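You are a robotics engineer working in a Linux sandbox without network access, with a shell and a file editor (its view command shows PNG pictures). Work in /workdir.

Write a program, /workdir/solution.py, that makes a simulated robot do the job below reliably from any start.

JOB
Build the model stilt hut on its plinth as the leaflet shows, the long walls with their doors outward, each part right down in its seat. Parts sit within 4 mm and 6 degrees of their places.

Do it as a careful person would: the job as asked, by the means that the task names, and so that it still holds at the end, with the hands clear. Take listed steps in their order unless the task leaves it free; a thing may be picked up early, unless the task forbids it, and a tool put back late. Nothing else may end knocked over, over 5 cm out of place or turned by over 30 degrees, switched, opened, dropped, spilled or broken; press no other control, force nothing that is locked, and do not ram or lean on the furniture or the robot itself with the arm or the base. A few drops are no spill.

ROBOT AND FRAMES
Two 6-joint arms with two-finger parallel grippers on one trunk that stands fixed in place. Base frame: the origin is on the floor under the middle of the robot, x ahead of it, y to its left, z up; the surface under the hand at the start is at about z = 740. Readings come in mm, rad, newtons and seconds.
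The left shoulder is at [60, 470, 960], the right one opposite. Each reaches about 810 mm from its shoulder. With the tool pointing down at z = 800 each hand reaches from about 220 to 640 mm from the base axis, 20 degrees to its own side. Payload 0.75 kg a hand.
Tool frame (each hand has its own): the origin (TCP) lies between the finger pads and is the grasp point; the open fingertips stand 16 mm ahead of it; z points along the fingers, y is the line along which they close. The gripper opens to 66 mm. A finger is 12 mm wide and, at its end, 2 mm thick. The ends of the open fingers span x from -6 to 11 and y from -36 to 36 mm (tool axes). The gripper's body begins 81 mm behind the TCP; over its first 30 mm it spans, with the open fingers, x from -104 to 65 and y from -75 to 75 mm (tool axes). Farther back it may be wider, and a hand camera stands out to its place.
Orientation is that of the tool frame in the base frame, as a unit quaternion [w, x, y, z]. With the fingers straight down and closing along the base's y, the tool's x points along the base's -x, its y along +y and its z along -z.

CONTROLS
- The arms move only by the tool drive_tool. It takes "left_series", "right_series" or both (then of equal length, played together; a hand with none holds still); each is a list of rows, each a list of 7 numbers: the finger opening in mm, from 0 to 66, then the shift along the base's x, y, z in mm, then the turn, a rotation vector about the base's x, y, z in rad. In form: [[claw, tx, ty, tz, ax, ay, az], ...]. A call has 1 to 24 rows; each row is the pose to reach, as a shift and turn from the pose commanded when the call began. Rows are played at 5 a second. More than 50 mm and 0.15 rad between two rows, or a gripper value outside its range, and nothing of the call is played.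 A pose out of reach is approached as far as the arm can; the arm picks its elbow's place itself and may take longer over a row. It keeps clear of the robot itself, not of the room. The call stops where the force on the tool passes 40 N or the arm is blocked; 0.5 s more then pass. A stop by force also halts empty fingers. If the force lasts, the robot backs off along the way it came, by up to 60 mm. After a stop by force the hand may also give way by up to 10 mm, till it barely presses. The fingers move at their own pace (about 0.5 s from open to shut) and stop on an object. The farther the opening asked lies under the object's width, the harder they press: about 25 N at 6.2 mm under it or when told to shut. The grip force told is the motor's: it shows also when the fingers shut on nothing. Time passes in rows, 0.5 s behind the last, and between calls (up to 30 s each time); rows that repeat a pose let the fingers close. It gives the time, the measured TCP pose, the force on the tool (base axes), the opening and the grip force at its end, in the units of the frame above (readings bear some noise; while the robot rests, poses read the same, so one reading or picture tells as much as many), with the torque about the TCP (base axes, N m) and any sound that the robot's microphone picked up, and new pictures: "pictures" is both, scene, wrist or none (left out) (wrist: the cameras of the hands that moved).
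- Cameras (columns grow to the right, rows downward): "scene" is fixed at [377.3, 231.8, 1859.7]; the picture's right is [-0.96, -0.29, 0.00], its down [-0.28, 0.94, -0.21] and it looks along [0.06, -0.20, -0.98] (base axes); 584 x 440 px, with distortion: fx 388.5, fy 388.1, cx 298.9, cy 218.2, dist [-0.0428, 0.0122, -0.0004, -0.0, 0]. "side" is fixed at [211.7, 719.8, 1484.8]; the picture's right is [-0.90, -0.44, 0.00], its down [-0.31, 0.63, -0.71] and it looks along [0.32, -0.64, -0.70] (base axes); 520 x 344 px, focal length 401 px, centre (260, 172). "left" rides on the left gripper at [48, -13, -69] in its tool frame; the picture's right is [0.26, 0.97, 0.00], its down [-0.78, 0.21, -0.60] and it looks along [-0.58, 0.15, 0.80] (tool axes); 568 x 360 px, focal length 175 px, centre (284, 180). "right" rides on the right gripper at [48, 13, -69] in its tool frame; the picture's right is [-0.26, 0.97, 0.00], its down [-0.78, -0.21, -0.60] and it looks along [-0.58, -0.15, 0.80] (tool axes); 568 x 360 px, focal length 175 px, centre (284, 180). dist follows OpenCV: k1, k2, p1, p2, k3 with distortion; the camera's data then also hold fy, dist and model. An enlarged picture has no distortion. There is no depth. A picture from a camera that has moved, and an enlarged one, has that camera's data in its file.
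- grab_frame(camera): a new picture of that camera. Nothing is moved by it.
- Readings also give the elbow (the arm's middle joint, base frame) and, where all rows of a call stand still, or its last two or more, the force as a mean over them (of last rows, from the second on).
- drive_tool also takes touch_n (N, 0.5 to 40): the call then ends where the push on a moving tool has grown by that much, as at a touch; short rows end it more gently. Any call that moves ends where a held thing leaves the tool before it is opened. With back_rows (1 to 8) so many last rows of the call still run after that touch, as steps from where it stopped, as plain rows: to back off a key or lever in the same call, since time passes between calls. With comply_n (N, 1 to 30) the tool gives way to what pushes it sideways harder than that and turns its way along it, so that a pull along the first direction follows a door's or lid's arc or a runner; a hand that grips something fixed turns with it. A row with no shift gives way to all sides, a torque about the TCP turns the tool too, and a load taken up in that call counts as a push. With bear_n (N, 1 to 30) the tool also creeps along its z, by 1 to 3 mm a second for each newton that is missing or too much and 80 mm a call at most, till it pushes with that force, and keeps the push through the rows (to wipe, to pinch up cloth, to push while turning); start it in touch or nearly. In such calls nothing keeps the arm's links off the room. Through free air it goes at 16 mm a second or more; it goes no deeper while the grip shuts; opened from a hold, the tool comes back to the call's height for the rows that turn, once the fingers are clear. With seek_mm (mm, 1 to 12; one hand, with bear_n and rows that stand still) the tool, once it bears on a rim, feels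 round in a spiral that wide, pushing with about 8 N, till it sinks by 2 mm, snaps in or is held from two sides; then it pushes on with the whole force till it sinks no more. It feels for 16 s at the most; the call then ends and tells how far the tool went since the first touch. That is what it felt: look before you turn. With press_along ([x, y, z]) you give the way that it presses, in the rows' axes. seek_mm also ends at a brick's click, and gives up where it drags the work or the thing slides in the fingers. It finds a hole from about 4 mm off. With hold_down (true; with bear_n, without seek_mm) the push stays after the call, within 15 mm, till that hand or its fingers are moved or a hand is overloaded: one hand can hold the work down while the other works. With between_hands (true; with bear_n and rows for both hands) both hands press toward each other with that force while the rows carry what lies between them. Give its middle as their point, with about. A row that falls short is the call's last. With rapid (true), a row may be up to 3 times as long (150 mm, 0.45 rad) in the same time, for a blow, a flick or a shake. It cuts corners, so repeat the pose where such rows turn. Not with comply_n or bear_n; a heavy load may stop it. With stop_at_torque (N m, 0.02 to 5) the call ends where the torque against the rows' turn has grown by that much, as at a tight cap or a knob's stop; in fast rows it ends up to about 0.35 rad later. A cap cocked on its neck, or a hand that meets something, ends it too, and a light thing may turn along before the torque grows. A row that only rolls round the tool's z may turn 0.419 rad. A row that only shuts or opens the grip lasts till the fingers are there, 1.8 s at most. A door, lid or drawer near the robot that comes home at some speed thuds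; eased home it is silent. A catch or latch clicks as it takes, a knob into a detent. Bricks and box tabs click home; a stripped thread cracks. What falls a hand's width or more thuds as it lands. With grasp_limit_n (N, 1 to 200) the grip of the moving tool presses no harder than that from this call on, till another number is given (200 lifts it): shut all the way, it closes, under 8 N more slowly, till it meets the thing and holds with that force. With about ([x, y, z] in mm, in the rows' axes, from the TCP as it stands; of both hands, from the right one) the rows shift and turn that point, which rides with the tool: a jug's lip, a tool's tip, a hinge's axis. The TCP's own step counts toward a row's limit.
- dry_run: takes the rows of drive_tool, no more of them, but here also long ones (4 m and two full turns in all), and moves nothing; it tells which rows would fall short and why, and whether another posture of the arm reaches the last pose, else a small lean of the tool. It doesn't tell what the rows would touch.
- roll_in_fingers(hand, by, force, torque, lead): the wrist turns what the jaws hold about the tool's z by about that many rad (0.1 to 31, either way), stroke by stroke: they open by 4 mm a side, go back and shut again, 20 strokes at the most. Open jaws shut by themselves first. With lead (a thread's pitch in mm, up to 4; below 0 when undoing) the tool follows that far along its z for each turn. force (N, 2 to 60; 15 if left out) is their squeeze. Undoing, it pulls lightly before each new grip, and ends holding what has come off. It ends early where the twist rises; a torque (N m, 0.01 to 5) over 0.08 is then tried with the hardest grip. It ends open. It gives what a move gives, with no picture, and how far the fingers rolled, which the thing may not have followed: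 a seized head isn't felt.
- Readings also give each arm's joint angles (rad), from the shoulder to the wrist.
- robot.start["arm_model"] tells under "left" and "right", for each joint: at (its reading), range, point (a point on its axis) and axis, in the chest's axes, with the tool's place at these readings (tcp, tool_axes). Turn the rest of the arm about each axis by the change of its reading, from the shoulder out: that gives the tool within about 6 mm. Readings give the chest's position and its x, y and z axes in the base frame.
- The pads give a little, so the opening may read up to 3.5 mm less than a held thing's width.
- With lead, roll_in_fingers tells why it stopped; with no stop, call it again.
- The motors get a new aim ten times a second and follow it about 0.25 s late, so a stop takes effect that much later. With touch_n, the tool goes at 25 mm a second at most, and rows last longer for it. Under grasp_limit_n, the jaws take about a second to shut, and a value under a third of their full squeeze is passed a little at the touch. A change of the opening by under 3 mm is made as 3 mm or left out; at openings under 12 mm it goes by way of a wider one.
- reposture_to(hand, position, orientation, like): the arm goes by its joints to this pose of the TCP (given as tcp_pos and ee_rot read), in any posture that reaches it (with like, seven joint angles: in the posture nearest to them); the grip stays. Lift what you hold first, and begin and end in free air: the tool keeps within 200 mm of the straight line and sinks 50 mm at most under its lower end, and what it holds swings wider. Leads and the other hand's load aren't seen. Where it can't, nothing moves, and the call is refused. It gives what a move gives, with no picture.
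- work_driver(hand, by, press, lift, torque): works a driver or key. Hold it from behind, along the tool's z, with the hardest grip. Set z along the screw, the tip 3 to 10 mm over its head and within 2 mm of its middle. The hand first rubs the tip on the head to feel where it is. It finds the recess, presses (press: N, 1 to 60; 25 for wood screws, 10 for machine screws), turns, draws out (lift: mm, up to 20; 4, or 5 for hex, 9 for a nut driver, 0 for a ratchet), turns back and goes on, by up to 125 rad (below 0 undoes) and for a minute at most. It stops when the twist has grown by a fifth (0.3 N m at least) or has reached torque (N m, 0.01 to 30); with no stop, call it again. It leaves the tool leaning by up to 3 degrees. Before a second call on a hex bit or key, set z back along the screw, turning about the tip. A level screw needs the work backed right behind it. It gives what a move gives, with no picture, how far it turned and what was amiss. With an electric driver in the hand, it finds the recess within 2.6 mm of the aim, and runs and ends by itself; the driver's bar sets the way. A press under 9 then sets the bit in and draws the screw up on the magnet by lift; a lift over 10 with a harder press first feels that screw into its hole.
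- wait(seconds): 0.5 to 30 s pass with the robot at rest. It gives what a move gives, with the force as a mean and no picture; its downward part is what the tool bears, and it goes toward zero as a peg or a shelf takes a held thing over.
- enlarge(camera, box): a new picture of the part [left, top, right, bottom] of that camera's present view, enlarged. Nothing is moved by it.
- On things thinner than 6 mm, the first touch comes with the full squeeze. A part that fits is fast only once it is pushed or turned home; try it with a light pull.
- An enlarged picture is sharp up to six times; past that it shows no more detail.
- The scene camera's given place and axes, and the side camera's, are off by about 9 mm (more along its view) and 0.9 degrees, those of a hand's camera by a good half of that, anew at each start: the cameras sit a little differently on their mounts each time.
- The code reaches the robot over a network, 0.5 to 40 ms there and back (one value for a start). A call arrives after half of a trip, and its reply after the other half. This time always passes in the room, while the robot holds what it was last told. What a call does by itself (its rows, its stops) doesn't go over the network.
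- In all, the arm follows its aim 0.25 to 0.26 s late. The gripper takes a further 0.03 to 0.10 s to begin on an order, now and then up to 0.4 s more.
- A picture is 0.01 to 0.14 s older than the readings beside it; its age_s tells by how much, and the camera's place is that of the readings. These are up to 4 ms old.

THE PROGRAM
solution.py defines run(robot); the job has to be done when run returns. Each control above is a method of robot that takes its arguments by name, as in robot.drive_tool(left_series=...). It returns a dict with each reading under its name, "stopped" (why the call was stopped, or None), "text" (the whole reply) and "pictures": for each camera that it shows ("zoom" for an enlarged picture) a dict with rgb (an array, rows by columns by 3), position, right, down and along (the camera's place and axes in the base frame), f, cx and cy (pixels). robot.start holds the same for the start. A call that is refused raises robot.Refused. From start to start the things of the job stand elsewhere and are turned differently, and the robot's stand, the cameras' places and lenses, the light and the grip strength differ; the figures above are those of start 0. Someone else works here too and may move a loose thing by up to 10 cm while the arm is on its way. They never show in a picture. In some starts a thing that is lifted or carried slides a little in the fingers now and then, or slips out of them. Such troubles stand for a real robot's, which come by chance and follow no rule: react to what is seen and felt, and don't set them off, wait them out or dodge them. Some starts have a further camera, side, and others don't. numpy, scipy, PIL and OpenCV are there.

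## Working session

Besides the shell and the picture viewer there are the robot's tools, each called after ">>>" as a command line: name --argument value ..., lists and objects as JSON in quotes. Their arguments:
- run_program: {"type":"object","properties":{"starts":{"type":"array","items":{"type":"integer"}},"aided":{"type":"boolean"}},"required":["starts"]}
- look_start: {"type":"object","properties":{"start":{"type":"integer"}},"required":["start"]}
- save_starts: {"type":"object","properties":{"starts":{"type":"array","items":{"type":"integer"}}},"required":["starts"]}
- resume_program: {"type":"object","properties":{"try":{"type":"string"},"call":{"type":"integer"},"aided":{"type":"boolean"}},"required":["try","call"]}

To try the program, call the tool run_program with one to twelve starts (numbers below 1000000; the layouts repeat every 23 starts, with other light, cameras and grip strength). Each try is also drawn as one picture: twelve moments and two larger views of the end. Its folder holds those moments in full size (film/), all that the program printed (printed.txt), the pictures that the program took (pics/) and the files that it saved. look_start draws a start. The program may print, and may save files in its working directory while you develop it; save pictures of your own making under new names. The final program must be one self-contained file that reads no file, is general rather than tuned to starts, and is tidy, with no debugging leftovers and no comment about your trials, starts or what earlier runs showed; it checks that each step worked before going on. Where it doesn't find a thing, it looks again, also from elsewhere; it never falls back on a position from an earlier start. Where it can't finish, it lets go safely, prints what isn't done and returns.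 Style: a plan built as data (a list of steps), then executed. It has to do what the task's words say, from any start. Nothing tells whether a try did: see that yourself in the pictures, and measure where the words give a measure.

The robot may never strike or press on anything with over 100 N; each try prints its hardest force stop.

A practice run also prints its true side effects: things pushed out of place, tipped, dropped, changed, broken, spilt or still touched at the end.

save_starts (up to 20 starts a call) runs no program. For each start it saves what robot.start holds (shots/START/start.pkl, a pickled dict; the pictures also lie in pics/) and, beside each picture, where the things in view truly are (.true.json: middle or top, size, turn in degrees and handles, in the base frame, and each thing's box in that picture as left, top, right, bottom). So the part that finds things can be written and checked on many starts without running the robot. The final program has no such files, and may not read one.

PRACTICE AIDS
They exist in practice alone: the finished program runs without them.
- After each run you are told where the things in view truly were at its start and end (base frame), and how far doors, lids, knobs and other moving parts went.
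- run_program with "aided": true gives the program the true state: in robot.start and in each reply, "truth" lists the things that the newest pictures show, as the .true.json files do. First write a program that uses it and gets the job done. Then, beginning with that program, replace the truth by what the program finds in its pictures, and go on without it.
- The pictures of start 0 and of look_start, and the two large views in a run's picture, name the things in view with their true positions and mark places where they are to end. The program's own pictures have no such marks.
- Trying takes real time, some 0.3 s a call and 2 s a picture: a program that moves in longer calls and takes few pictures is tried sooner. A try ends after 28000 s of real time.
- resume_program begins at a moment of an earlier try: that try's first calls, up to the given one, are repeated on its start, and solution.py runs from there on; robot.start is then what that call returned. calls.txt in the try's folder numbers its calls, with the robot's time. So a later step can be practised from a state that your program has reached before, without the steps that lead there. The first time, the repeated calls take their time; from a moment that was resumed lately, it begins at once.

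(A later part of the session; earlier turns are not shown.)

```bash
cd /workdir; python3 dev/zm.py a.jpg 3 1 045_start69 70 71 72 72w 73w 74w 75w 76w 77w; cat dev/zm.py; cat dev/m3_kit.py
```

```text
"zm.py out cols scale run ids... : montage of the zoom halves of fit overlays"
import sys,glob,cv2,numpy as np
out,cols,k,run=sys.argv[1],int(sys.argv[2]),float(sys.argv[3]),sys.argv[4]; ims=[]
for a in sys.argv[5:]:
    if not a.rstrip('wb').isdigit(): run=a; continue
    im=cv2.imread(glob.glob('runs/%s*/fits/%03d_*'%(run,int(a.rstrip('wb'))))[0]); h,w=im.shape[:2]
    if w>1000 and 'look' in glob.glob('runs/%s*/fits/%03d_*'%(run,int(a.rstrip('wb'))))[0]: im=im[:360,:568] if a.endswith('w') else im[:,568:]
    im=cv2.resize(im,None,fx=k,fy=k,interpolation=cv2.INTER_CUBIC if k>1 else cv2.INTER_AREA); cv2.putText(im,a,(4,16),0,.55,(255,0,255),2); ims.append(im)
H=max(i.shape[0] for i in ims); W=max(i.shape[1] for i in ims); ims=[np.pad(i,((0,H-i.shape[0]),(0,W-i.shape[1]),(0,0))) for i in ims]
ims+=[0*ims[0]]*(-len(ims)%cols); cv2.imwrite('v/'+out,np.vstack([np.hstack(ims[i:i+cols]) for i in range(0,len(ims),cols)]),[cv2.IMWRITE_JPEG_QUALITY,90])
from m2_solid import *
# ---------------------------------------------------------------- the kit (mm; each part stands on z = 0)

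TABLE_Z = 740.0
PLINTH_TOP, SOCKET_DEPTH = 24.1, 18.0
HUT_X, HUT_Y = -4.5, 27.5
SPAN, HALF_BAY, RAIL_X = 42.1, 28.6, 79.3
STILT_TOP, BEAM_TOP, DECK_TOP, WALL_TOP, RIB_TOP = 66.0, 13.7, 7.7, 49.8, 46.0
FLAG_SOCKET = (-87.6, -80.8)
BOAT_PEGS, STAIR_PEGS = [(39.9, -70.6), (71.9, -70.6)], [(-24.6, -42.7), (-24.6, -70.8)]
STAIRS_AT = (-24.6, -62.8)
BOTH = (-1, 1)


def peg(x, y, foot, top):
    return turned(x, y, [(foot, 8.0), (top - 2.3, 8.0), (top, 5.3)], "peg")


def hole(x, y, z, diameter):
    return patch(circle(x, y, diameter), z + 0.02, "hole")


def plinth_solids():
    shore = [(110, 12.5), (83.2, -0.1), (57.2, -32.5), (13.45, -44.8), (-6, -73.2), (0.8, -102.5)]
    sockets = [(HUT_X + i * SPAN, HUT_Y + j * SPAN) for i in BOTH for j in BOTH] + [FLAG_SOCKET]
    return ([box(-110, 110, -102.5, 102.5, 0, PLINTH_TOP, "sand")]
            + [patch([(110, -102.5)] + bay, PLINTH_TOP, "water") for bay in (shore[:3], shore[2:])]
            + [hole(x, y, PLINTH_TOP, 14.5) for x, y in sockets]
            + [peg(x, y, PLINTH_TOP, PLINTH_TOP + 7) for x, y in BOAT_PEGS + STAIR_PEGS])


def stilt_solids():
    return [turned(0, 0, [(0, 11.2), (2.3, 13.9), (STILT_TOP, 13.9)], "dark"), peg(0, 0, STILT_TOP, 77)]


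def beam_solids():
    return ([box(-8.95, 8.95, -56.6, 56.6, 0, BEAM_TOP, "dark")] + [hole(0, s * SPAN, BEAM_TOP, 8.7) for s in BOTH]
            + [peg(0, s * HALF_BAY, BEAM_TOP, 29.4) for s in BOTH])


def deck_solids():
    return ([box(-88.2, 88.2, -28.15, 28.15, 0, DECK_TOP, "deck")] + [hole(s * SPAN, 0, DECK_TOP, 8.7) for s in BOTH]
            + [peg(s * RAIL_X, 0, DECK_TOP, 15.05) for s in BOTH])


def wall_solids():
    face = 7.05
    solids = [box(-53.9, 53.9, -face, face, 0, WALL_TOP, "wall"),
              panel(1, -face, -9.8, 9.8, 0.4, 39.4, "white"), panel(1, -face, -7.4, 7.4, 0.4, 36.9, "frame", 2)]
    for s in BOTH:
        solids += [peg(s * HALF_BAY, 0, WALL_TOP, 57.3),
                   box(s * 30.7, s * 34.4, face, 10.55, 0, RIB_TOP, "rib"),
                   box(s * 49.85, s * 53.3, face, 10.55, 0, RIB_TOP, "rib"),
                   panel(1, -face, s * 18.4, s * 45.5, 17.1, 37.8, "frame"),
                   panel(1, -face, s * 24.7, s * 39.15, 17.1, 37.8, "white", 2),
                   panel(1, -face, s * 26.6, s * 37.25, 19.0, 35.9, "pane", 3)]
    return solids


def end_solids():
    return [box(-6.95, 6.95, -20.65, 20.65, 0, 49, "white")] + [panel(0, s * 6.95, -9, 9, 17.2, 37.3, "frame") for s in BOTH]


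def railing_solids():
    posts = [box(-2.25, 2.25, y - 2.25, y + 2.25, 7.6, 24.1, "shaded") for y in (0, 17.1, -17.1, 40.3, -40.3, 52.4, -52.4)]
    return ([box(-5.85, 5.85, -55, 55, 24.1, 31.8, "white"), box(-8, 8, -55, 55, 0, 7.6, "shaded")]
            + [hole(0, s * HALF_BAY, 7.6, 8.7) for s in BOTH] + posts)


def roof_solids():
    gable = [(-47.2, 0), (47.2, 0), (47.2, 8.7), (6.8, 33.9), (-6.8, 33.9), (-47.2, 8.7)]
    return [Solid([[(s * 27.85, y, z) for y, z in gable] for s in BOTH], "red"), box(-27.6, 27.6, -6.8, 6.8, 33.9, 44.4, "red")]


def boat_solids():
    side = [(1, 0), (0.74, 0.68), (0.44, 1), (-0.44, 1), (-0.74, 0.68)]
    hull = [(s * 45.9 * a, s * 13 * b) for s in BOTH for a, b in side]
    return [Solid([ring(hull, 0), ring(hull, 14.1)], "blue", round_=True), box(-13.8, 13.8, -7.8, 7.8, 14.1, 23.2, "white")]


def stairs_solids():
    return [box(-15, 15, -30.2 + 8.66 * i, 30.2, 9.87 * i, 9.87 * (i + 1), "deck") for i in range(7)]


def flag_solids():
    pennant = Solid([[(-3, s, 93.4), (-3, s, 109), (-29.9, s, 101.2)] for s in BOTH], "green")
    return [turned(0, 0, [(0, 11.2), (2.3, 13.8), (60.6, 13.8), (68.9, 6.6)], "white"), turned(0, 0, [(68.9, 6.6), (111.9, 6.6)], "white"), pennant]


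def rack_solids():
    return [box(-110.25, 110.25, -22.05, 22.05, 0, 17.7, "rack")] + [hole(46 * i, 0, 17.7, 15.7) for i in range(-2, 3)]


def leaflet_solids():
    board = [(0, 2.5), (3, 0.5), (153, 259), (150, 261)]
    return [Solid([[(x, s * 212, z) for x, z in board] for s in BOTH], "paper")]


def table_solids():
    return [box(-300, 300, -600, 600, -25, 0, "table")]


SHAPES = {name: Shape(make()) for name, make in dict(
    plinth=plinth_solids, rack=rack_solids, stilt=stilt_solids, beam=beam_solids, deck=deck_solids, wall=wall_solids,
    end=end_solids, railing=railing_solids, roof=roof_solids, boat=boat_solids, stairs=stairs_solids,
    flag=flag_solids, leaflet=leaflet_solids, table=table_solids).items()}
TWOFOLD = {"rack", "stilt", "beam", "deck", "end", "railing", "roof", "boat"}
KIT = dict(deck=2, roof=2, beam=2, wall=2, stairs=1, boat=1, railing=2, end=2, flag=1, stilt=4)
RACK_FLOOR = 4.0
SIDES, ENDS, TOP = [(1, 0, 0), (-1, 0, 0)], [(0, 1, 0), (0, -1, 0)], [(0, 0, 1)]
OTHER_FACES = dict(
    stilt=SIDES[:1], flag=[(math.cos(a * DEG), math.sin(a * DEG), 0) for a in (-101, -54, 0, 54, 101)], beam=SIDES + ENDS,
    deck=[(0, 0.3, 1)], wall=ENDS + SIDES, end=SIDES + ENDS + TOP, railing=SIDES + ENDS + TOP, boat=ENDS + TOP,
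    roof=SIDES + [(0, 1, 1), (0, -1, 1)], stairs=SIDES + [(0, 1, 0), (0, -1, 1)])


def resting(shape, down):
    """The pose in which a shape rests on the table, on the firm face of its hull that looks most nearly this way."""
    normals, offsets = shape.hull[:, :3], shape.hull[:, 3]
    feet = shape.centre - normals * (normals @ shape.centre + offsets)[:, None]
    firm = shape.hull[(feet @ normals.T + offsets).max(1) < 0.01]
    face = firm[np.argmax(firm[:, :3] @ down)]
    return pose((0, 0, TABLE_Z - face[3]), Rotation.align_vectors([-UP], [face[:3]])[0].as_matrix())


STANDING = upright(0, 0, TABLE_Z)
RESTS = {kind: [STANDING] + [resting(SHAPES[kind], down) for down in faces] for kind, faces in OTHER_FACES.items()}


class Seat:
    """A part's place on the plinth, how deep it sinks into it, and the seats that guide it at points (x, y).

    On its way down the part passes gates: a height and the play along x and y there."""

    def __init__(self, label, kind, x, y, z, depth, guides=(), yaw=0.0):
        self.label, self.kind, self.depth, self.guides = label, kind, depth, guides
        self.place, self.part, self.spare = upright(x, y, z, yaw), None, min(depth - 4.5, 38.0)
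        self.tippy, self.push = kind == "railing", dict(railing=3.0, end=4.0).get(kind, 6.5)
        self.gates = [(depth, (9.0, 0.9)), (RIB_TOP, (0.8, 9.0))] if kind == "end" else [(depth, (1.4, 1.4))]
        self.top = max(s.corners[:, 2].max() for s in SHAPES[kind].solids if (s.corners[:, :2].min(0) * s.corners[:, :2].max(0) < 0).all())
        turns = 24 if kind == "stilt" else 2 if kind in TWOFOLD else 1
        self.variants = [self.place @ upright(0, 0, 0, 2 * math.pi * i / turns) for i in range(turns)]


def leaflet_stages():
    """The seats, grouped and ordered as the leaflet's steps."""
    across, along = {-1: "left", 1: "right"}, {-1: "front", 1: "back"}
    foot = PLINTH_TOP - SOCKET_DEPTH
    floor = foot + STILT_TOP + BEAM_TOP + DECK_TOP
    at = lambda x, y: (HUT_X + x, HUT_Y + y)
    stilts = {(i, j): Seat(f"{along[j]} {across[i]} stilt", "stilt", *at(i * SPAN, j * SPAN), foot, SOCKET_DEPTH)
              for i in BOTH for j in BOTH}
    beams = {i: Seat(f"{across[i]} beam", "beam", *at(i * SPAN, 0), foot + STILT_TOP, 11.0,
                     [(stilts[i, j], at(i * SPAN, j * SPAN)) for j in BOTH]) for i in BOTH}
    on_beams = lambda j: [(beams[i], at(i * SPAN, j * HALF_BAY)) for i in BOTH]
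    decks = {j: Seat(f"{along[j]} deck board", "deck", *at(0, j * HALF_BAY), floor - DECK_TOP, 15.7, on_beams(j)) for j in BOTH}
    walls = {j: Seat(f"{along[j]} long wall", "wall", *at(0, j * HALF_BAY), floor, 8.0, on_beams(j), (j + 1) * math.pi / 2)
             for j in BOTH}
    between = lambda guides, x: [(guides[j], at(x, j * HALF_BAY)) for j in BOTH]
    ends = [Seat(f"{across[i]} end wall", "end", *at(i * SPAN, 0), floor, WALL_TOP, between(walls, i * SPAN)) for i in BOTH]
    railings = [Seat(f"{across[i]} railing", "railing", *at(i * RAIL_X, 0), floor, 7.35, between(decks, i * RAIL_X)) for i in BOTH]
    roofs = [Seat(f"{across[i]} roof half", "roof", *at(i * HALF_BAY, 0), floor + WALL_TOP, 7.5, between(walls, i * HALF_BAY))
             for i in BOTH]
    yard = [Seat("boat", "boat", *np.mean(BOAT_PEGS, 0), PLINTH_TOP, 7.0), Seat("stairs", "stairs", *STAIRS_AT, PLINTH_TOP, 7.0)]
    flag = [Seat("flagpole", "flag", *FLAG_SOCKET, foot, SOCKET_DEPTH)]
    return [list(stilts.values()), list(beams.values()), list(decks.values()), list(walls.values()), ends, railings, roofs, yard, flag]


CLEARING = Shape([box(-110, 110, -110, 110, 0, 50, "table", drawn=False)])
SWEPT = Shape([box(-120, 120, -113, 113, 0, 50, "table", drawn=False)])
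HANDOVER = Body("handover", Shape([box(250, 420, -130, 130, 0, 50, "table", drawn=False)]), STANDING)
PLATFORM = Body("platform", Shape([box(-300, 195, -620, 620, 700, 838, "black", drawn=False)]), np.eye(4))


class Relief:
    """The height of all that stands on the table, on a grid of millimetres."""

    def __init__(self, bodies, low=(100, -760), size=(880, 1520)):
        self.low, self.grown = np.array(low), {0: np.full(size, TABLE_Z, np.float32)}
        for body in bodies:
            world = body.world
            for solid in body.shape.solids:
                if not solid.paint:
                    self.raise_by(solid, world)

    def raise_by(self, solid, world):
        corners, height = apply(world, solid.corners)[:, :2] - self.low, self.grown[0]
        first, last = (np.clip(np.rint(c), 0, height.shape).astype(int) for c in (corners.min(0), corners.max(0) + 1))
        x, y = np.meshgrid(*(np.arange(a, b, dtype=np.float32) + c for a, b, c in zip(first, last, self.low)), indexing="ij")
        top, bottom = np.full(x.shape, np.inf), np.full(x.shape, -np.inf)
        for normal, offset in zip(solid.normals @ world[:3, :3].T, solid.offsets):
            level = (offset + normal @ world[:3, 3] - normal[0] * x - normal[1] * y) / math.copysign(max(abs(normal[2]), 1e-6), normal[2])
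            top, bottom = (np.minimum(top, level), bottom) if math.copysign(1, normal[2]) > 0 else (top, np.maximum(bottom, level))
        cells = height[first[0]:last[0], first[1]:last[1]]
        cells[top >= bottom] = np.maximum(cells, top)[top >= bottom]

    def heights(self, points, margin):
        """The greatest height within a margin round each point."""
        pitch = 1 if margin < 9 else 4
        if margin not in self.grown:
            cells = cv2.dilate(self.grown[0], np.ones((pitch, pitch)))[pitch // 2::pitch, pitch // 2::pitch]
            self.grown[margin] = cv2.dilate(cells, cv2.getStructuringElement(cv2.MORPH_ELLIPSE, (2 * (margin // pitch) + 1,) * 2))
        height = self.grown[margin]
        x, y = (np.clip(((points[..., i] - self.low[i] + 0.5) / pitch).astype(np.int32), 0, height.shape[i] - 1) for i in (0, 1))
        return height[x, y]

    def lift(self, points, margin, over):
        """By how much each cloud of points has to rise to keep a margin sideways and another one upward."""
        return (self.heights(points, margin) + over - points[..., 2]).max(-1)
```

View /workdir/v/a.jpg

```text
read_image /workdir/v/a.jpg failed: ret.returncode=1, ret.stderr=b'convert: the picture is 4728x3552 pixels; each side may be at most 4096\n'
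```

```bash
cd /workdir; python3 dev/zm.py a.jpg 3 1 045_start69 70 71 72 71w 72w 73w 74w 75w 77w
```

```text
(no output)
```

View /workdir/v/a.jpg

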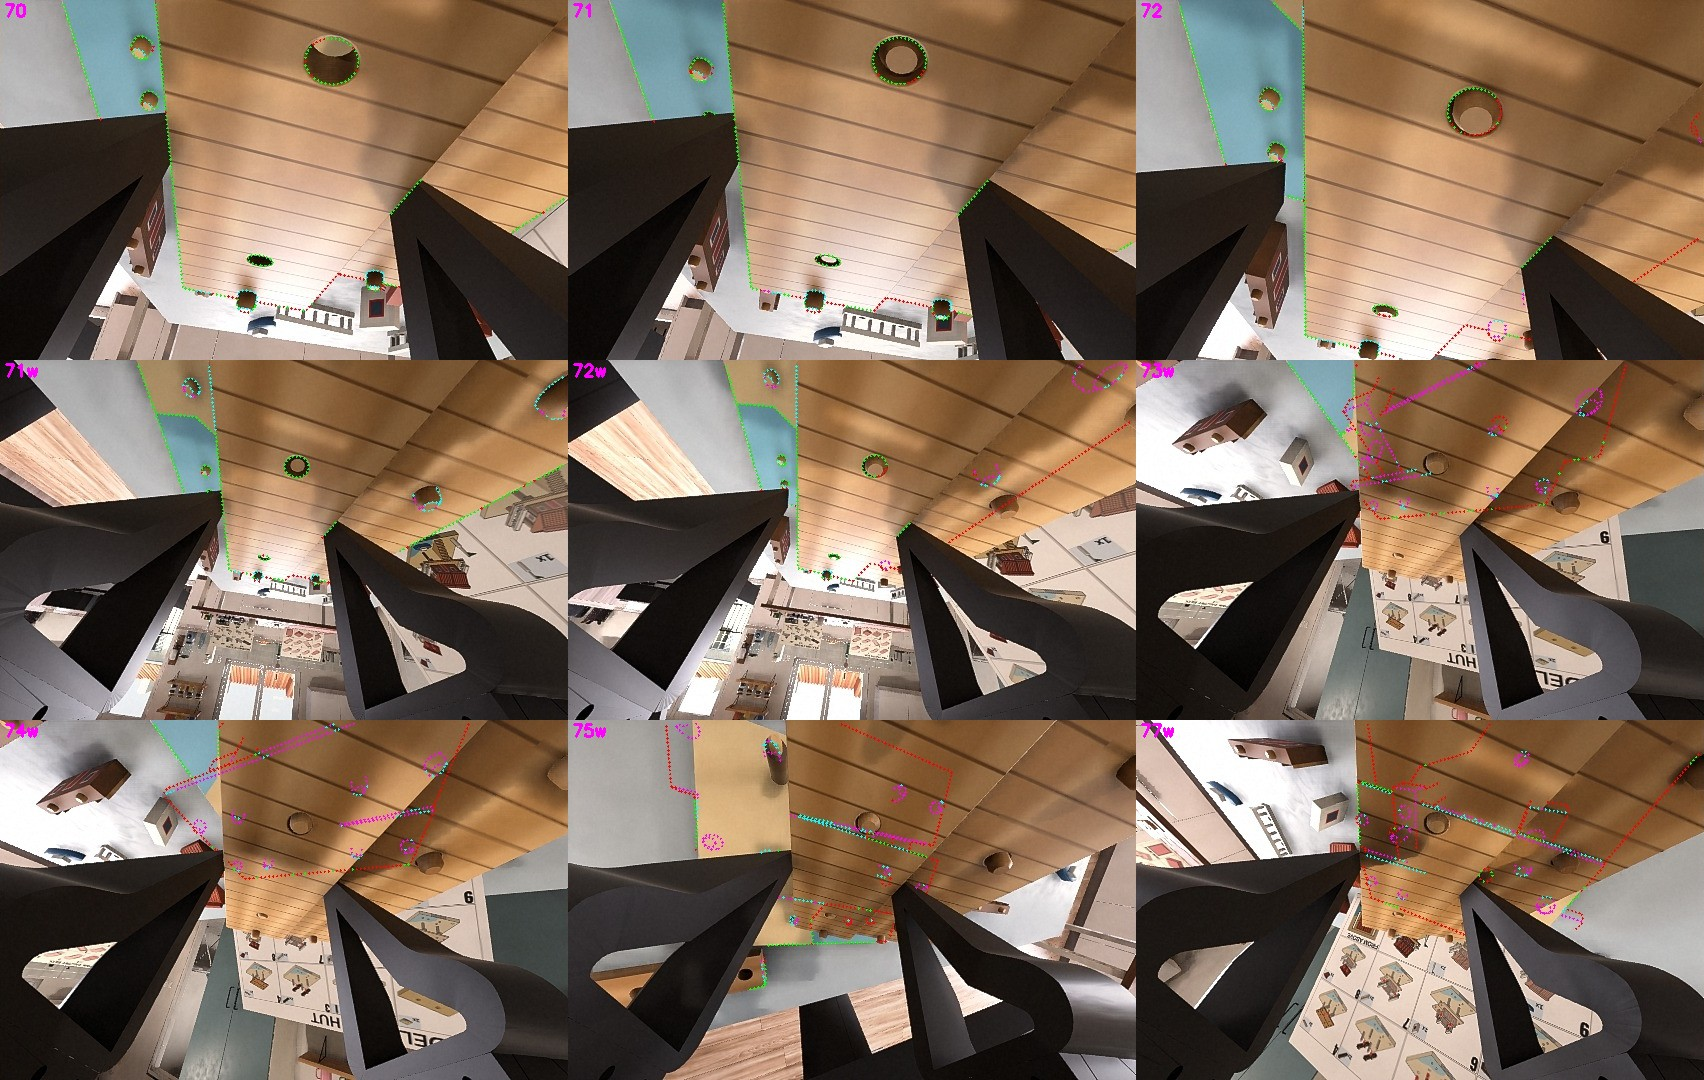

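```bash
cd /workdir; cat dev/m8_plan.py
```

```text
from m7_site import *
# ---------------------------------------------------------------- room for the hand

FINGER_RINGS = [(16, -2.6, 7.3, 0.2, 1.75), (-24, -16.1, 16.5, 0.2, 19.5), (-52, -27, 27, 0.2, 29), (-78, -25, 25, 0.2, 39)]
REACH = 597.0
SPARE_ANGLE = np.array([0.07, 0.04, 0.07, 0.07, 0.07, 0.07])


def skin(x0, x1, y0, y1, z0, z1, pitch):
    """Points all over a box."""
    lines = [np.linspace(a, b, math.ceil(abs(b - a) / pitch) + 1) for a, b in ((x0, x1), (y0, y1), (z0, z1))]
    points = np.stack(np.meshgrid(*lines), -1).reshape(-1, 3)
    on_face = ((points == (x0, y0, z0)) | (points == (x1, y1, z1)))[:, :2 + (z0 != z1)]
    return points[on_face.any(1)]


def finger_points():
    rings, heights = np.array(FINGER_RINGS[::-1]), (16, 13, 9, 5, 0, -5, -11, -17, -24, -31, -38, -45, -52, -60, -69, -78)
    one = np.vstack([skin(*(np.interp(z, rings[:, 0], column) for column in rings.T[1:]), z, z, 6 - z / 12) for z in heights])
    return np.vstack([one, one * (1, -1, 1)])


def palm_points(side):
    boxes = [(-32, 28, -79, 79, -108, -78), (28, 64, -13 * side - 13, -13 * side + 13, -97, -70),
             (-112, -58, -27, 27, -139, -99), (-58, 22, -34, 34, -139, -108), (-34, 34, -38, 38, -235, -139)]
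    return np.vstack([skin(*b, 16 if b[5] > -139 else 25) for b in boxes])


FINGER_POINTS, PALM_POINTS = finger_points(), {side: palm_points(side) for side in BOTH}


def placed_fingers(tools, openings):
    apart = np.sign(FINGER_POINTS[:, 1:2]) * (np.reshape(openings, (-1, 1)) / 2 * tools[:, :3, 1])[:, None]
    return placed(tools, FINGER_POINTS) + apart


def forearms(arm, tools):
    """Points along the forearm for each tool pose."""
    wrist, lift = tools[:, :3, 3] - HAND_LENGTH * tools[:, :3, 2], arm.truth.joints(tools)[:, 1:2]
    outward, (a, _, b) = unit((wrist - arm.shoulder[:3, 3]) * (1, 1, 0)), UPPER_ARM
    elbow = arm.shoulder[:3, 3] + outward * (a * np.cos(lift) + b * np.sin(lift)) + UP * (b * np.cos(lift) - a * np.sin(lift))
    return np.linspace(wrist, elbow, 10, axis=1)


def hand_lift(relief, arm, tools, openings, margin):
    """By how much a hand has to rise from each pose to keep a margin from everything."""
    return np.max([relief.lift(placed_fingers(tools, openings), margin, 1.0), relief.lift(forearms(arm, tools), 44, 45),
                   relief.lift(placed(tools, PALM_POINTS[arm.side]), 8 if margin < 4 else 12, 2 + margin)], axis=0)


def strain(arm, tools, caution=1.0):
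    """The cost of tool poses to an arm: infinite out of reach, high near the ends of the joints' ranges."""
    q = arm.truth.joints(tools) + arm.truth.zero
    room = np.minimum(q - LOWEST, HIGHEST - q)
    room[..., 4] = np.minimum(room[..., 4], q[..., 4] - 0.15)
    wrist = tools[..., :2, 3] - HAND_LENGTH * tools[..., :2, 2] - arm.shoulder[:2, 3]
    cost = 1.5 * np.exp(-np.maximum(room, 0) / 0.17).sum(-1) + 0.5 * (np.arccos(np.clip(-tools[..., 2, 2], -1, 1)) / (45 * DEG)) ** 2
    return np.where((room > caution * SPARE_ANGLE).all(-1) & (np.linalg.norm(wrist, axis=-1) > 170), cost, np.inf)


def raised(tools, heights):
    tools = tools.copy()
    tools[..., 2, 3] += heights
    return tools


def lifted(arm, tool, height):
    """A tool pose raised, and drawn toward the shoulder as far as it takes to keep it in reach."""
    tool = raised(tool, height)
    wrist = tool[:3, 3] - HAND_LENGTH * tool[:3, 2] - arm.truth.shoulder[:3, 3]
    excess = norm(wrist[:2]) - math.sqrt(REACH ** 2 - wrist[2] ** 2)
    return shifted(tool, -max(excess, 0) * unit(wrist * (1, 1, 0)))


def rate_tools(arm, relief, tools, openings, rise, spare=0.0, caution=1.0):
    """Costs of tool poses that the hand has to leave straight upward, and how far above each it may have to stay."""
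    keys = np.round(np.c_[tools.reshape(-1, 16), openings] + 0.00123, 2)
    first, back = np.unique(keys, axis=0, return_index=True, return_inverse=True)[1:]
    tools, openings, back = tools[first], np.minimum(openings[first], WIDEST), back.ravel()
    cost, lift = np.maximum(strain(arm, tools, caution), strain(arm, raised(tools, rise), caution)), np.zeros(len(tools))
    rows = np.flatnonzero(np.isfinite(cost))
    extra = np.full(len(tools), np.inf)
    for margin, penalty in ((0, 4.0), (1, 2.5), (2, 1.2), (4, 0.4), (7, 0.0))[2 * (caution == 1):]:
        needed = np.maximum(hand_lift(relief, arm, tools[rows], openings[rows], margin), 0)
        rows, needed = rows[needed <= spare], needed[needed <= spare]
        price = penalty + 0.5 * (needed > 0) + 1.5 * needed / max(spare, 1)
        better = price < extra[rows]
        extra[rows[better]], lift[rows[better]] = price[better], needed[better]
    return (cost + extra)[back], lift[back]


# ---------------------------------------------------------------- grasps

TILTS = np.array([0, 12, 23, 32, 40, 46, 51, 57]) * DEG
PAD = np.array([(2.35 + x - 0.06 * (16 - z), 0, z) for z in np.arange(-5, 16, 2.0) for x in np.arange(-11, 12, 2.0)
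                if abs(x) < 5 + 0.28 * (16 - z)])
TIP, PAD_MIDDLE = np.array([2.35, 0, 16]), np.array([1.5, 0, 7])


def grip(axis, x, y, z, yaw=0.0, at=(0, 0)):
    """A box of a part whose two faces across this axis take the finger pads."""
    low, high = np.array([(-r, r) if np.isscalar(r) else r for r in (x, y, z)], float).T
    return upright(*at, 0, yaw) @ pose((low + high) / 2), (high - low) / 2, axis


GRIPS = dict(
    plinth=[grip(1, 4.5, 4, (PLINTH_TOP, PLINTH_TOP + 7), i * 30 * DEG, at) for i in range(6) for at in BOAT_PEGS + STAIR_PEGS],
    stilt=[grip(1, 5.6, 6.95, (22, 66), i * 15 * DEG) for i in range(12)],
    flag=[grip(1, 5.6, 6.9, (22, 60), i * 15 * DEG) for i in range(12)],
    beam=[grip(0, 8.95, 45, (0, BEAM_TOP))] + [grip(2, 8.95, y, (0, BEAM_TOP)) for y in (22, (34, 56.6), (-56.6, -34))],
    deck=[grip(1, 60, 28.15, (0, DECK_TOP))],
    wall=[grip(1, 29, 7.05, (0, WALL_TOP))] + [grip(2, x, 7.05, (0, WALL_TOP)) for x in (22, (34, 53.9), (-53.9, -34))]
    + [grip(1, x, (-7.05, 10.55), (0, 46)) for x in ((42, 53.9), (-53.9, -42))],
    end=[grip(axis, 6.95, 20.65, (0, 49)) for axis in range(3)],
    railing=[grip(0, 5.85, 45, (24.1, 31.8)), grip(2, 5.85, 45, (0, 31.8)), grip(0, 8, 45, (0, 7.6))],
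    roof=[grip(1, 27.6, 6.8, (33.9, 44.4)), grip(0, 27.85, 14, (0, 29)), grip(2, 27.6, 6.8, (0, 44.4))],
    boat=[grip(1, 20, 13, (0, 14.1)), grip(0, 13.8, 7.8, (14.1, 23.2)), grip(2, 13.8, 7.8, (0, 23.2))],
    stairs=[grip(0, 15, (-13, 30.2), (0, 29.6)), grip(0, 15, (4.5, 30.2), (20, 49.3))]
    + [grip(1, 15, (-30.2 + 8.66 * i, 30.2), (9.87 * i, 9.87 * (i + 1))) for i in range(2, 7)])


def poses_of(positions, rotations):
    poses = np.tile(np.eye(4), (len(positions), 1, 1))
    poses[:, :3, :3], poses[:, :3, 3] = rotations, positions
    return poses


def on_faces(kind, rest, centre, half, axis):
    """Tool poses with the pads on two faces of a resting part, with their widths and costs."""
    level = unit(np.cross(centre[:3, axis], UP))
    length, height = abs(level @ centre[:3, :3]) @ half, abs(centre[2, :3]) @ half
    bites = sorted({min(bite, 2 * height - 1.2) for bite in (9, 15, 24, 38)})
    steps = np.linspace(-1, 1, 2 * int(length // 11) + 1) * (length - 7) * (length >= 11)
    for tilt, way in itertools.product(np.union1d(-TILTS, TILTS), BOTH):
        closing = way * centre[:3, axis]
        ahead = math.sin(tilt) * level + math.cos(tilt) * np.cross(centre[:3, axis], level)
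        rotation = np.array([np.cross(closing, ahead), closing, ahead]).T
        lowest = (rotation @ TIP)[2] - 5 * abs(rotation[2, 0])
        spots = np.array([centre[:3, 3] + (step - rotation @ (2, 0, 8) @ level) * level + (height - bite - lowest) * UP
                          for step in steps for bite in bites])
        tools = poses_of(spots - np.outer((spots - centre[:3, 3]) @ closing, closing), rotation)
        pads = placed(tools, PAD)
        on = (abs(placed(inverse(centre), pads)) <= half + 1e-6).all(-1)
        area = 4.0 * on.sum(1)
        touch = (pads * on[..., None]).sum(1) / (on.sum(1)[:, None] + 1e-9)
        lever = np.linalg.norm(touch - apply(rest, SHAPES[kind].centre), axis=1)
        cost = 70 / (area + 1) + (lever / 36) ** 2
        yield tools[area > 30], np.full(len(tools), 2 * half[axis])[area > 30], cost[area > 30]


def clear_of_itself(kind, place, tools, openings):
    """Whether the hand can come down on a part at a place and leave it upward, for tool poses in the part's frame."""
    part, tools = Body(kind, SHAPES[kind], place), place @ tools
    relief = Relief([part], np.rint(part.middle[:2] - 120), (240, 240))
    return (relief.lift(placed_fingers(tools, openings), 0, 0.5) < 0) & (relief.lift(placed(tools, PALM_POINTS[1]), 8, 4) < 0)


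class Grasps:
    """Ways to hold a part: tool poses in its frame, widths, costs and the tool poses in which the fingers close."""

    def __init__(self, kind, tools, widths, costs, entries=None):
        self.kind, self.tools, self.widths, self.costs = kind, tools, widths, costs
        self.entries = tools if entries is None else entries

    @classmethod
    def of(cls, kind, rests, slant=0.2):
        """The grasps from above on a part in any of these resting poses, on faces that slant no more than so much."""
        found = [(inverse(rest) @ tools, widths, costs) for rest in rests for centre, half, axis in GRIPS[kind]
                 if abs((rest @ centre)[2, axis]) < slant for tools, widths, costs in on_faces(kind, rest, rest @ centre, half, axis)]
        return cls(kind, *(np.concatenate(column) for column in zip((np.zeros((0, 4, 4)), [], []), *found)))

    def __len__(self):
        return len(self.tools)

    def some(self, rows):
        return Grasps(self.kind, self.tools[rows], self.widths[rows], self.costs[rows], self.entries[rows])

    def priced(self, extra):
        return Grasps(self.kind, self.tools, self.widths, self.costs + extra, self.entries).some(np.isfinite(extra))

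    def joined(self, others):
        columns = zip(*((g.tools, g.widths, g.costs, g.entries) for g in [self, *others]))
        return Grasps(self.kind, *map(np.concatenate, columns))

    def varied(self):
        """The cheapest grasp of each orientation."""
        order = np.argsort(self.costs)
        firsts = np.unique(np.round(self.tools[order, :3, :3] + 0.00123, 2), axis=0, return_index=True)[1]
        return self.some(order[np.sort(firsts)[:60]])

    def suited(self, rest, slant=0.2):
        """Those that can take the part or put it down in this resting pose."""
        heights = (rest @ self.tools)[:, 2]
        level = self.some((abs(heights[:, 1]) < slant) & (heights[:, 2] < -math.cos(62 * DEG)))
        return level.some(clear_of_itself(self.kind, rest, level.tools, level.widths + 2.4))

    def askew(self, place, lean, twist):
        """The narrow ones, begun with the hand leaning across the part or twisted; the closing fingers draw it into line."""
        narrow = self.some(self.widths < (20 if twist else 30))
        tools = place @ narrow.tools
        turned = np.array([rot_z(twist) @ rot(lean * unit(np.cross(r[:, 1], UP))) @ r for r in tools[:, :3, :3]]).reshape(-1, 3, 3)
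        entries = inverse(place) @ poses_of(tools[:, :3, 3] + (tools[:, :3, :3] - turned) @ PAD_MIDDLE, turned)
        askew = Grasps(self.kind, narrow.tools, narrow.widths, narrow.costs + 1 + 5 * abs(lean) + 5 * abs(twist), entries)
        return askew.some(clear_of_itself(self.kind, place, entries, narrow.widths + 9 + 18 * abs(twist)))


POINTINGS = np.array([rot_z(heading * DEG) @ rot_y(math.pi - tilt * DEG) @ rot_z(roll * DEG) for tilt in (0, 15, 28, 40)
                      for heading in range(0, 360, 20 if tilt else 360) for roll in range(0, 360, 30)])


def pointing_at(point):
    """Tool poses of many orientations with the shut fingertips at a point."""
    return poses_of(point - POINTINGS @ TIP, POINTINGS)
```

```bash
cd /workdir; cat dev/m10_choose.py
```

```text
from m9_hand import *
# ---------------------------------------------------------------- choosing how to carry a part

Carry = collections.namedtuple("Carry", "cost hand part grasp entry width place seat")
NO_CARRY = Carry(np.inf, *[None] * 7)
RELAY_COST, AWKWARD = 3.0, 8.0
FLAG_FOOT = np.r_[FLAG_SOCKET, PLINTH_TOP]


def cheapest(carries):
    return min(carries, key=lambda carry: carry.cost, default=NO_CARRY)


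def carry_by(cost, hand, part, grasps, row, place, seat=None):
    return Carry(cost, hand, part, grasps.tools[row], grasps.entries[row], grasps.widths[row], place, seat)


@functools.cache
def upright_grasps(kind):
    return Grasps.of(kind, [STANDING]).suited(STANDING)


def grasps_between(kind, first, second):
    """The grasps that take a part as it lies at a first pose and put it down as at a second."""
    if max(lean_of(first), lean_of(second)) < 8 * DEG:
        return upright_grasps(kind)
    return Grasps.of(kind, [first, second], 0.5).suited(first, 0.5).suited(second)


@functools.cache
def stopovers(kind):
    """The resting poses from which a part can be stood upright, with the carries that takes and the grasps for the first."""
    found, waiting = [(STANDING, 0, upright_grasps(kind))], dict(enumerate(RESTS[kind][1:]))
    for goal, carries, _ in found:
        for i, rest in list(waiting.items()):
            grasps = grasps_between(kind, rest, goal)
            if len(grasps):
                found.append((waiting.pop(i), carries + 1, grasps.varied()))
    return found


@functools.cache
def seating_tools():
    """For each seat, the tool poses in the plinth's frame that the hut leaves room for at its turn, and their costs."""
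    plinth = Body("plinth", SHAPES["plinth"], upright(500, 0, TABLE_Z))
    built, found = [plinth], []
    for stage in leaflet_stages():
        relief = Relief(built)
        for seat in stage:
            grasps, variants = upright_grasps(seat.kind), np.array(seat.variants[:1 if seat.kind == "stilt" else 2])
            tools = (variants[:, None] @ grasps.tools).reshape(-1, 4, 4)
            fingers = placed_fingers(plinth.world @ tools, np.tile(np.minimum(grasps.widths + 5, WIDEST), len(variants)))
            lift = np.maximum(relief.lift(fingers, 2, 1.0), relief.lift(placed(plinth.world @ tools, PALM_POINTS[1]), 8, 4))
            found.append((seat, tools[lift <= seat.spare], (np.tile(grasps.costs, len(variants)) + 0.5 * (lift > 0))[lift <= seat.spare]))
        built += [Body(seat.kind, SHAPES[seat.kind], seat.place, plinth) for seat in stage]
    return found


def dragged(place, point, shift):
    """Where the plinth ends up when one of its points is dragged by a shift; it rubs on the table at its corners."""
    for _ in range(10):
        swing = np.cross(UP, place[:3, :3] @ point)
        turn = swing @ shift / 10 / (SHAPES["plinth"].radius ** 2 + swing @ swing)
        place = pose(place[:3, 3] + shift / 10 - turn * swing, rot_z(turn) @ place[:3, :3])
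    return place


def in_place(origin, place, share):
    """Whether the plinth is within this share of how far it may be moved and turned."""
    gap = gap_between(origin, place)
    return norm(gap[:3]) < 50 * share and abs(gap[5]) < 30 * DEG * share


def ways_back(origin, place, share):
    shifts = (rot_z(heading * DEG) @ (length, 0, 0) for length in range(15, 131, 10) for heading in range(0, 360, 12))
    return [shift for shift in shifts if in_place(origin, dragged(place, FLAG_FOOT, shift), share)]


class Planner:
    def __init__(self, site, hands):
        self.site, self.hands, self.whim = site, hands, 0.0
        self.random = np.random.default_rng(0)

    def takes(self, part, rest, relief, askew):
        """For each hand that has any, the priced grasps that take a part from where it is and can put it down in a resting pose."""
        grasps = grasps_between(part.name, part.world, rest)
        if askew:
            grasps = grasps.joined([grasps.askew(part.world, s * lean * DEG, s * twist * DEG)
                                    for lean, twist in ((10, 0), (18, 0), (0, 14), (0, 26)) for s in BOTH])
        costs = {hand: rate_tools(hand, relief, part.world @ grasps.entries, grasps.widths + 9, 30, 1.5)[0] for hand in self.hands if len(grasps)}
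        return {hand: grasps.priced(cost + self.whim * self.random.random(len(cost))) for hand, cost in costs.items() if np.isfinite(cost).any()}

    def seatings(self, hand, relief, seat, tools, widths, caution=1.0):
        """For each of some grasps: the cost of seating a part with it, the variant of the seat, and the height to let go at."""
        tools = (self.site.plinth.world @ np.array(seat.variants))[:, None] @ tools
        rated = rate_tools(hand, relief, tools.reshape(-1, 4, 4), np.tile(widths + 5, len(tools)), seat.depth + 12, seat.spare, caution)
        costs, lifts = (a.reshape(len(tools), -1) for a in rated)
        variants = costs.argmin(0)
        return costs.min(0), variants, lifts[variants, np.arange(len(variants))]

    def finals(self, seat, relief):
        """For each hand that has any, the priced grasps with which it can fill a seat."""
        grasps = upright_grasps(seat.kind)
        finals = {hand: grasps.priced(self.seatings(hand, relief, seat, grasps.tools, grasps.widths)[0]) for hand in self.hands}
        return {hand: grasps.varied() for hand, grasps in finals.items() if len(grasps)}

    def free_places(self, part, rest, avoid=(), on_plinth=False):
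        """Poses in which a part could rest on the table or on the plinth, well clear of all else."""
        base, low, high = ((shifted(self.site.plinth.world, PLINTH_TOP * UP), (-85, -80), (85, 80)) if on_plinth
                           else (self.site.table.world, (-280, -480), (120, 480)))
        x, y, yaw = self.random.uniform((*low, -math.pi), (*high, math.pi), (12000, 3)).T
        middle = apply(rest, part.shape.centre) * (1, 1, 0) + (0, 0, TABLE_Z)
        places = base @ poses_of(np.c_[x, y, 0 * x], Rotation.from_rotvec(np.outer(yaw, UP)).as_matrix()) @ shifted(rest, -middle)
        relief = Relief([thing for thing in self.site.things if thing is not part] + list(avoid))
        points = np.vstack([part.shape.start[::3], 0.4 * part.shape.start[::8] + 0.6 * part.shape.middle])
        return places[relief.heights(placed(places, points), 12).max(1) < base[2, 3] + 1][:3000]

    def brink(self, part, places):
        """The cost of places near the table's edges, where a part that slips would fall to the floor."""
        table = self.site.table
        middles = placed(inverse(table.world) @ places, part.shape.centre[None])[:, 0, :2]
        return 2.5 * np.square(np.maximum(1 - (table.shape.high[:2] - abs(middles)).min(1) / 130, 0))

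    def best_at(self, places, relief, options):
        """For each place, the cheapest of the hands' grasps there: its cost, hand and row. Without a relief only reach counts."""
        best = np.full((3, len(places)), np.inf)
        for hand, grasps in options.items():
            tools = places[:, None] @ grasps.tools
            costs = strain(hand, tools) + grasps.costs
            rows = np.nonzero(np.isfinite(costs) & (costs <= np.sort(costs, axis=1)[:, :6][:, -1:]))
            if relief and len(rows[0]):
                costs[:] = np.inf
                costs[rows] = grasps.costs[rows[1]] + rate_tools(hand, relief, tools[rows], grasps.widths[rows[1]] + 9, 30)[0]
            better = costs.min(1) < best[0]
            best[:, better] = np.array([costs.min(1), np.full(len(places), self.hands.index(hand)), costs.argmin(1)])[:, better]
        return best

    def relay(self, part, places, relief, takes, later, gives):
        """The best carry that puts a part down where, in a later relief, a hand can take it with one of the grasps that it gives on with."""
        rough = self.best_at(places, None, takes)[0] + self.best_at(places, None, gives)[0] + self.brink(part, places)
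        places = places[np.argsort(rough)[:min(150, np.isfinite(rough).sum())]]
        first, second = self.best_at(places, relief, takes), self.best_at(places, later, gives)
        costs = first[0] + second[0] + self.brink(part, places)
        if not np.isfinite(costs).any():
            return NO_CARRY
        i = costs.argmin()
        hand = self.hands[int(first[1, i])]
        return carry_by(costs[i], hand, part, takes[hand], int(first[2, i]), places[i])

    def relays(self, part, relief, finals, askew, limit=np.inf, avoid=()):
        """The best carry under a limit of cost that begins to stand a part where a hand can take it with a final grasp."""
        best, last = NO_CARRY, min(grasps.costs.min() for grasps in finals.values())
        for rest, carries, onward in stopovers(part.name)[:1 if lean_of(part.world) < 8 * DEG else None]:
            gives, later = ({hand: onward for hand in self.hands}, last + 2 * RELAY_COST * carries) if carries else (finals, 0)
            takes = {hand: grasps.varied() for hand, grasps in self.takes(part, rest, relief, askew).items()}
            least = sum(min((grasps.costs.min() for grasps in side.values()), default=np.inf) for side in (takes, gives))
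            if least + later + RELAY_COST < min(limit, best.cost):
                carry = self.relay(part, self.free_places(part, rest, avoid), relief, takes, relief, gives)
                best = cheapest([best, carry._replace(cost=carry.cost + later + RELAY_COST)])
        return best

    def toward(self, seat, parts):
        """The best next carry toward filling a seat with one of these parts."""
        best, reliefs = NO_CARRY, {part: self.hands[0].relief(part) for part in parts}
        for askew in (False, True):
            for part, relief in reliefs.items():
                for hand, grasps in self.takes(part, STANDING, relief, askew).items():
                    costs, variants, _ = self.seatings(hand, relief, seat, grasps.tools, grasps.widths)
                    row = (costs + grasps.costs).argmin()
                    best = cheapest([best, carry_by(costs[row] + grasps.costs[row], hand, part, grasps, row, seat.variants[variants[row]], seat)])
            for part, relief in reliefs.items() if best.cost > RELAY_COST + 1 else ():
                finals = self.finals(seat, relief)
                if finals:
                    best = cheapest([best, self.relays(part, relief, finals, askew, best.cost)])
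            if best.cost < AWKWARD:
                break
        return best

    def aside(self, part, avoid=()):
        """The best carry that takes a part off where it is."""
        finals = {hand: upright_grasps(part.name).varied() for hand in self.hands}
        avoid = [*avoid, Body(part.name, part.shape, part.world)]
        return self.relays(part, self.hands[0].relief(part), finals, True, avoid=avoid)

    def awkward_seats(self, seats):
        """Plays the building through on the map: the seats that would be hard to fill, with the parts and things there by then."""
        site, things, found = self.site, self.site.things, []
        site.things = list(things)
        for seat in seats:
            parts = [part for part in site.named(seat.kind) if part in things]
            carry = self.toward(seat, parts)
            if parts and carry.cost > AWKWARD:
                found.append((seat, parts, list(site.things), carry.cost))
            site.things = [thing for thing in site.things if thing is not (carry.part or next(iter(parts), None))]
            site.things.append(Body(seat.kind, SHAPES[seat.kind], seat.place, site.plinth))
        site.things = things
        return found

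    def ready(self, seat, part, things):
        """The best carry that lays a part ready for a time when these things stand there, and the best one by way of the plinth."""
        relief, later = self.hands[0].relief(part), Relief([thing for thing in things if thing is not part] + [PLATFORM])
        takes = {hand: grasps.varied() for hand, grasps in self.takes(part, STANDING, relief, True).items()}
        finals = self.finals(seat, later)
        onward = {hand: upright_grasps(part.name).varied() for hand in finals if hand not in takes}
        return (self.relay(part, self.free_places(part, STANDING), relief, takes, later, finals),
                self.relay(part, self.free_places(part, STANDING, on_plinth=True), relief, takes, relief, onward))

    def refuge(self, hand):
        """The best free place for what a hand holds."""
        part, relief, options = hand.held, hand.relief(), []
        for rest in RESTS[part.name]:
            places = self.free_places(part, rest)[:400]
            costs = rate_tools(hand, relief, places @ inverse(part.local), np.full(len(places), hand.width + 9), 45, 10.0)[0]
            costs += 3 * (rest is not STANDING) + self.brink(part, places) + np.linalg.norm(places[:, :2, 3] - part.middle[:2], axis=1) / 200
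            options.append((costs.min(), places[costs.argmin()]))
        cost, place = min(options, key=lambda option: option[0])
        if np.isinf(cost):
            raise Trouble(f"there is no place to put the {part.name} down")
        return place

    def pointings(self, point, backs, opening, rise):
        """Hands and tool poses, the best first, that have the fingertips at a point, or so far back from it."""
        tools = np.concatenate([pointing_at(point) @ pose((0, 0, -back)) for back in backs])
        relief, away = self.hands[0].relief(), np.repeat(backs, len(POINTINGS)) / 60
        costs = [rate_tools(hand, relief, tools, np.full(len(tools), opening), rise)[0] + away for hand in self.hands]
        costs = np.ravel(costs) + (0.5 + self.whim) * self.random.random(2 * len(tools))
        return [(self.hands[i // len(tools)], tools[i % len(tools)]) for i in np.argsort(costs)[:min(16, np.isfinite(costs).sum())]]

    # ---- the plinth's place

    def detours(self, kind):
        """What each hand pays for having parts of a kind passed to it."""
        parts = [part for part in self.site.named(kind) if part.parent is not self.site.plinth]
        takers = {hand for part in parts for hand in self.takes(part, STANDING, self.hands[0].relief(part), False)}
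        return {hand: (hand not in takers) * (RELAY_COST - 1 + SHAPES[kind].radius / 40) for hand in self.hands}

    def reach_cost(self, place, detours):
        """How awkward some seats are to fill with the plinth at a place, the worst ones counting most."""
        costs = [min((np.maximum(strain(hand, place @ tools), strain(hand, raised(place @ tools, seat.depth + 12))) + costs).min() + detour
                     for hand, detour in detours[seat.label].items()) for seat, tools, costs in seating_tools() if seat.label in detours]
        return float(np.linalg.norm(np.minimum(costs, 20), 3))

    def handles(self, thing):
        """For each hand, the grasps by which it can drag the plinth at a thing, each with the point that it pulls at."""
        grasps, relief = upright_grasps(thing.name), self.hands[0].relief(thing)
        grasps = grasps.priced(placed(thing.world @ grasps.tools, PAD_MIDDLE[None])[:, 0, 2] / 15 - (TABLE_Z + PLINTH_TOP) / 15)
        return {hand: grasps.priced(rate_tools(hand, relief, thing.world @ grasps.tools, grasps.widths + 9, 30)[0]) for hand in self.hands}

    def haul_by(self, thing, handles, point, shift):
        """The best of the handles at a point of the plinth for dragging it by a shift."""
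        hauls = []
        for hand, grasps in handles.items():
            tools = thing.world @ grasps.tools
            there = np.linalg.norm((placed(tools, PAD_MIDDLE[None])[:, 0] - apply(self.site.plinth.world, point))[:, :2], axis=1) < 12
            tools[:, :3, 3] += shift
            grasps = grasps.priced(np.where(there, np.maximum(strain(hand, tools), strain(hand, raised(tools, 30))), np.inf))
            if len(grasps):
                hauls.append(carry_by(grasps.costs.min(), hand, thing, grasps, grasps.costs.argmin(), (point, shift)))
        return cheapest(hauls)

    def swept(self, point, shift):
        """Where the plinth passes, with some room round it, as a point of it is dragged by a shift."""
        return [Body("room", SWEPT, dragged(self.site.plinth.world, point, share * shift)) for share in (0.5, 1.0)]

    def nearer(self, origin, seats):
        """The haul that best brings some seats within easy reach, if one is worth making and can be made good again."""
        plinth, site, by_kind = self.site.plinth, self.site, {kind: self.detours(kind) for kind in {seat.kind for seat in seats}}
        detours = {seat.label: by_kind[seat.kind] for seat in seats}
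        best, handles = NO_CARRY._replace(cost=self.reach_cost(plinth.world, detours) - 0.6), self.handles(plinth)
        self.was = best.cost  # dev
        for length, peg, heading in itertools.product((21, 42, 64, 85, 105), BOAT_PEGS + STAIR_PEGS, range(120, 241, 10)):
            point, shift = np.r_[peg, PLINTH_TOP], rot_z(heading * DEG) @ (length, 0, 0)
            place, room = dragged(plinth.world, point, shift), self.swept(point, shift)[-1]
            cost = 4.0 * (not in_place(origin, place, 0.9)) + abs(gap_between(origin, place)[5])
            cost += 0.6 * sum(common_area(room, thing) > 0 for thing in site.named(*KIT))
            if (cost + 4 < best.cost and not any(common_area(room, thing) for thing in site.named("rack", "leaflet"))
                    and apply(inverse(site.table.world), room.corners)[:, 0].min() > SHAPES["table"].low[0] - 10):
                haul = self.haul_by(plinth, handles, point, shift)
                cost += 0.15 * haul.cost + self.reach_cost(place, detours)
                if cost < best.cost and (in_place(origin, place, 0.9) or ways_back(origin, place, 0.72)):
                    best = haul._replace(cost=cost)
        return best if best.hand else NO_CARRY

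    def homeward(self, origin, flag):
        """The haul by the flagpole that best takes the plinth back toward where it stood."""
        handles, place = self.handles(flag), self.site.plinth.world
        hauls = (self.haul_by(flag, handles, FLAG_FOOT, shift) for shift in ways_back(origin, place, 0.72) or ways_back(origin, place, 0.9))
        return cheapest(haul._replace(cost=haul.cost + norm(haul.place[1]) / 20) for haul in hauls if haul.hand)
```

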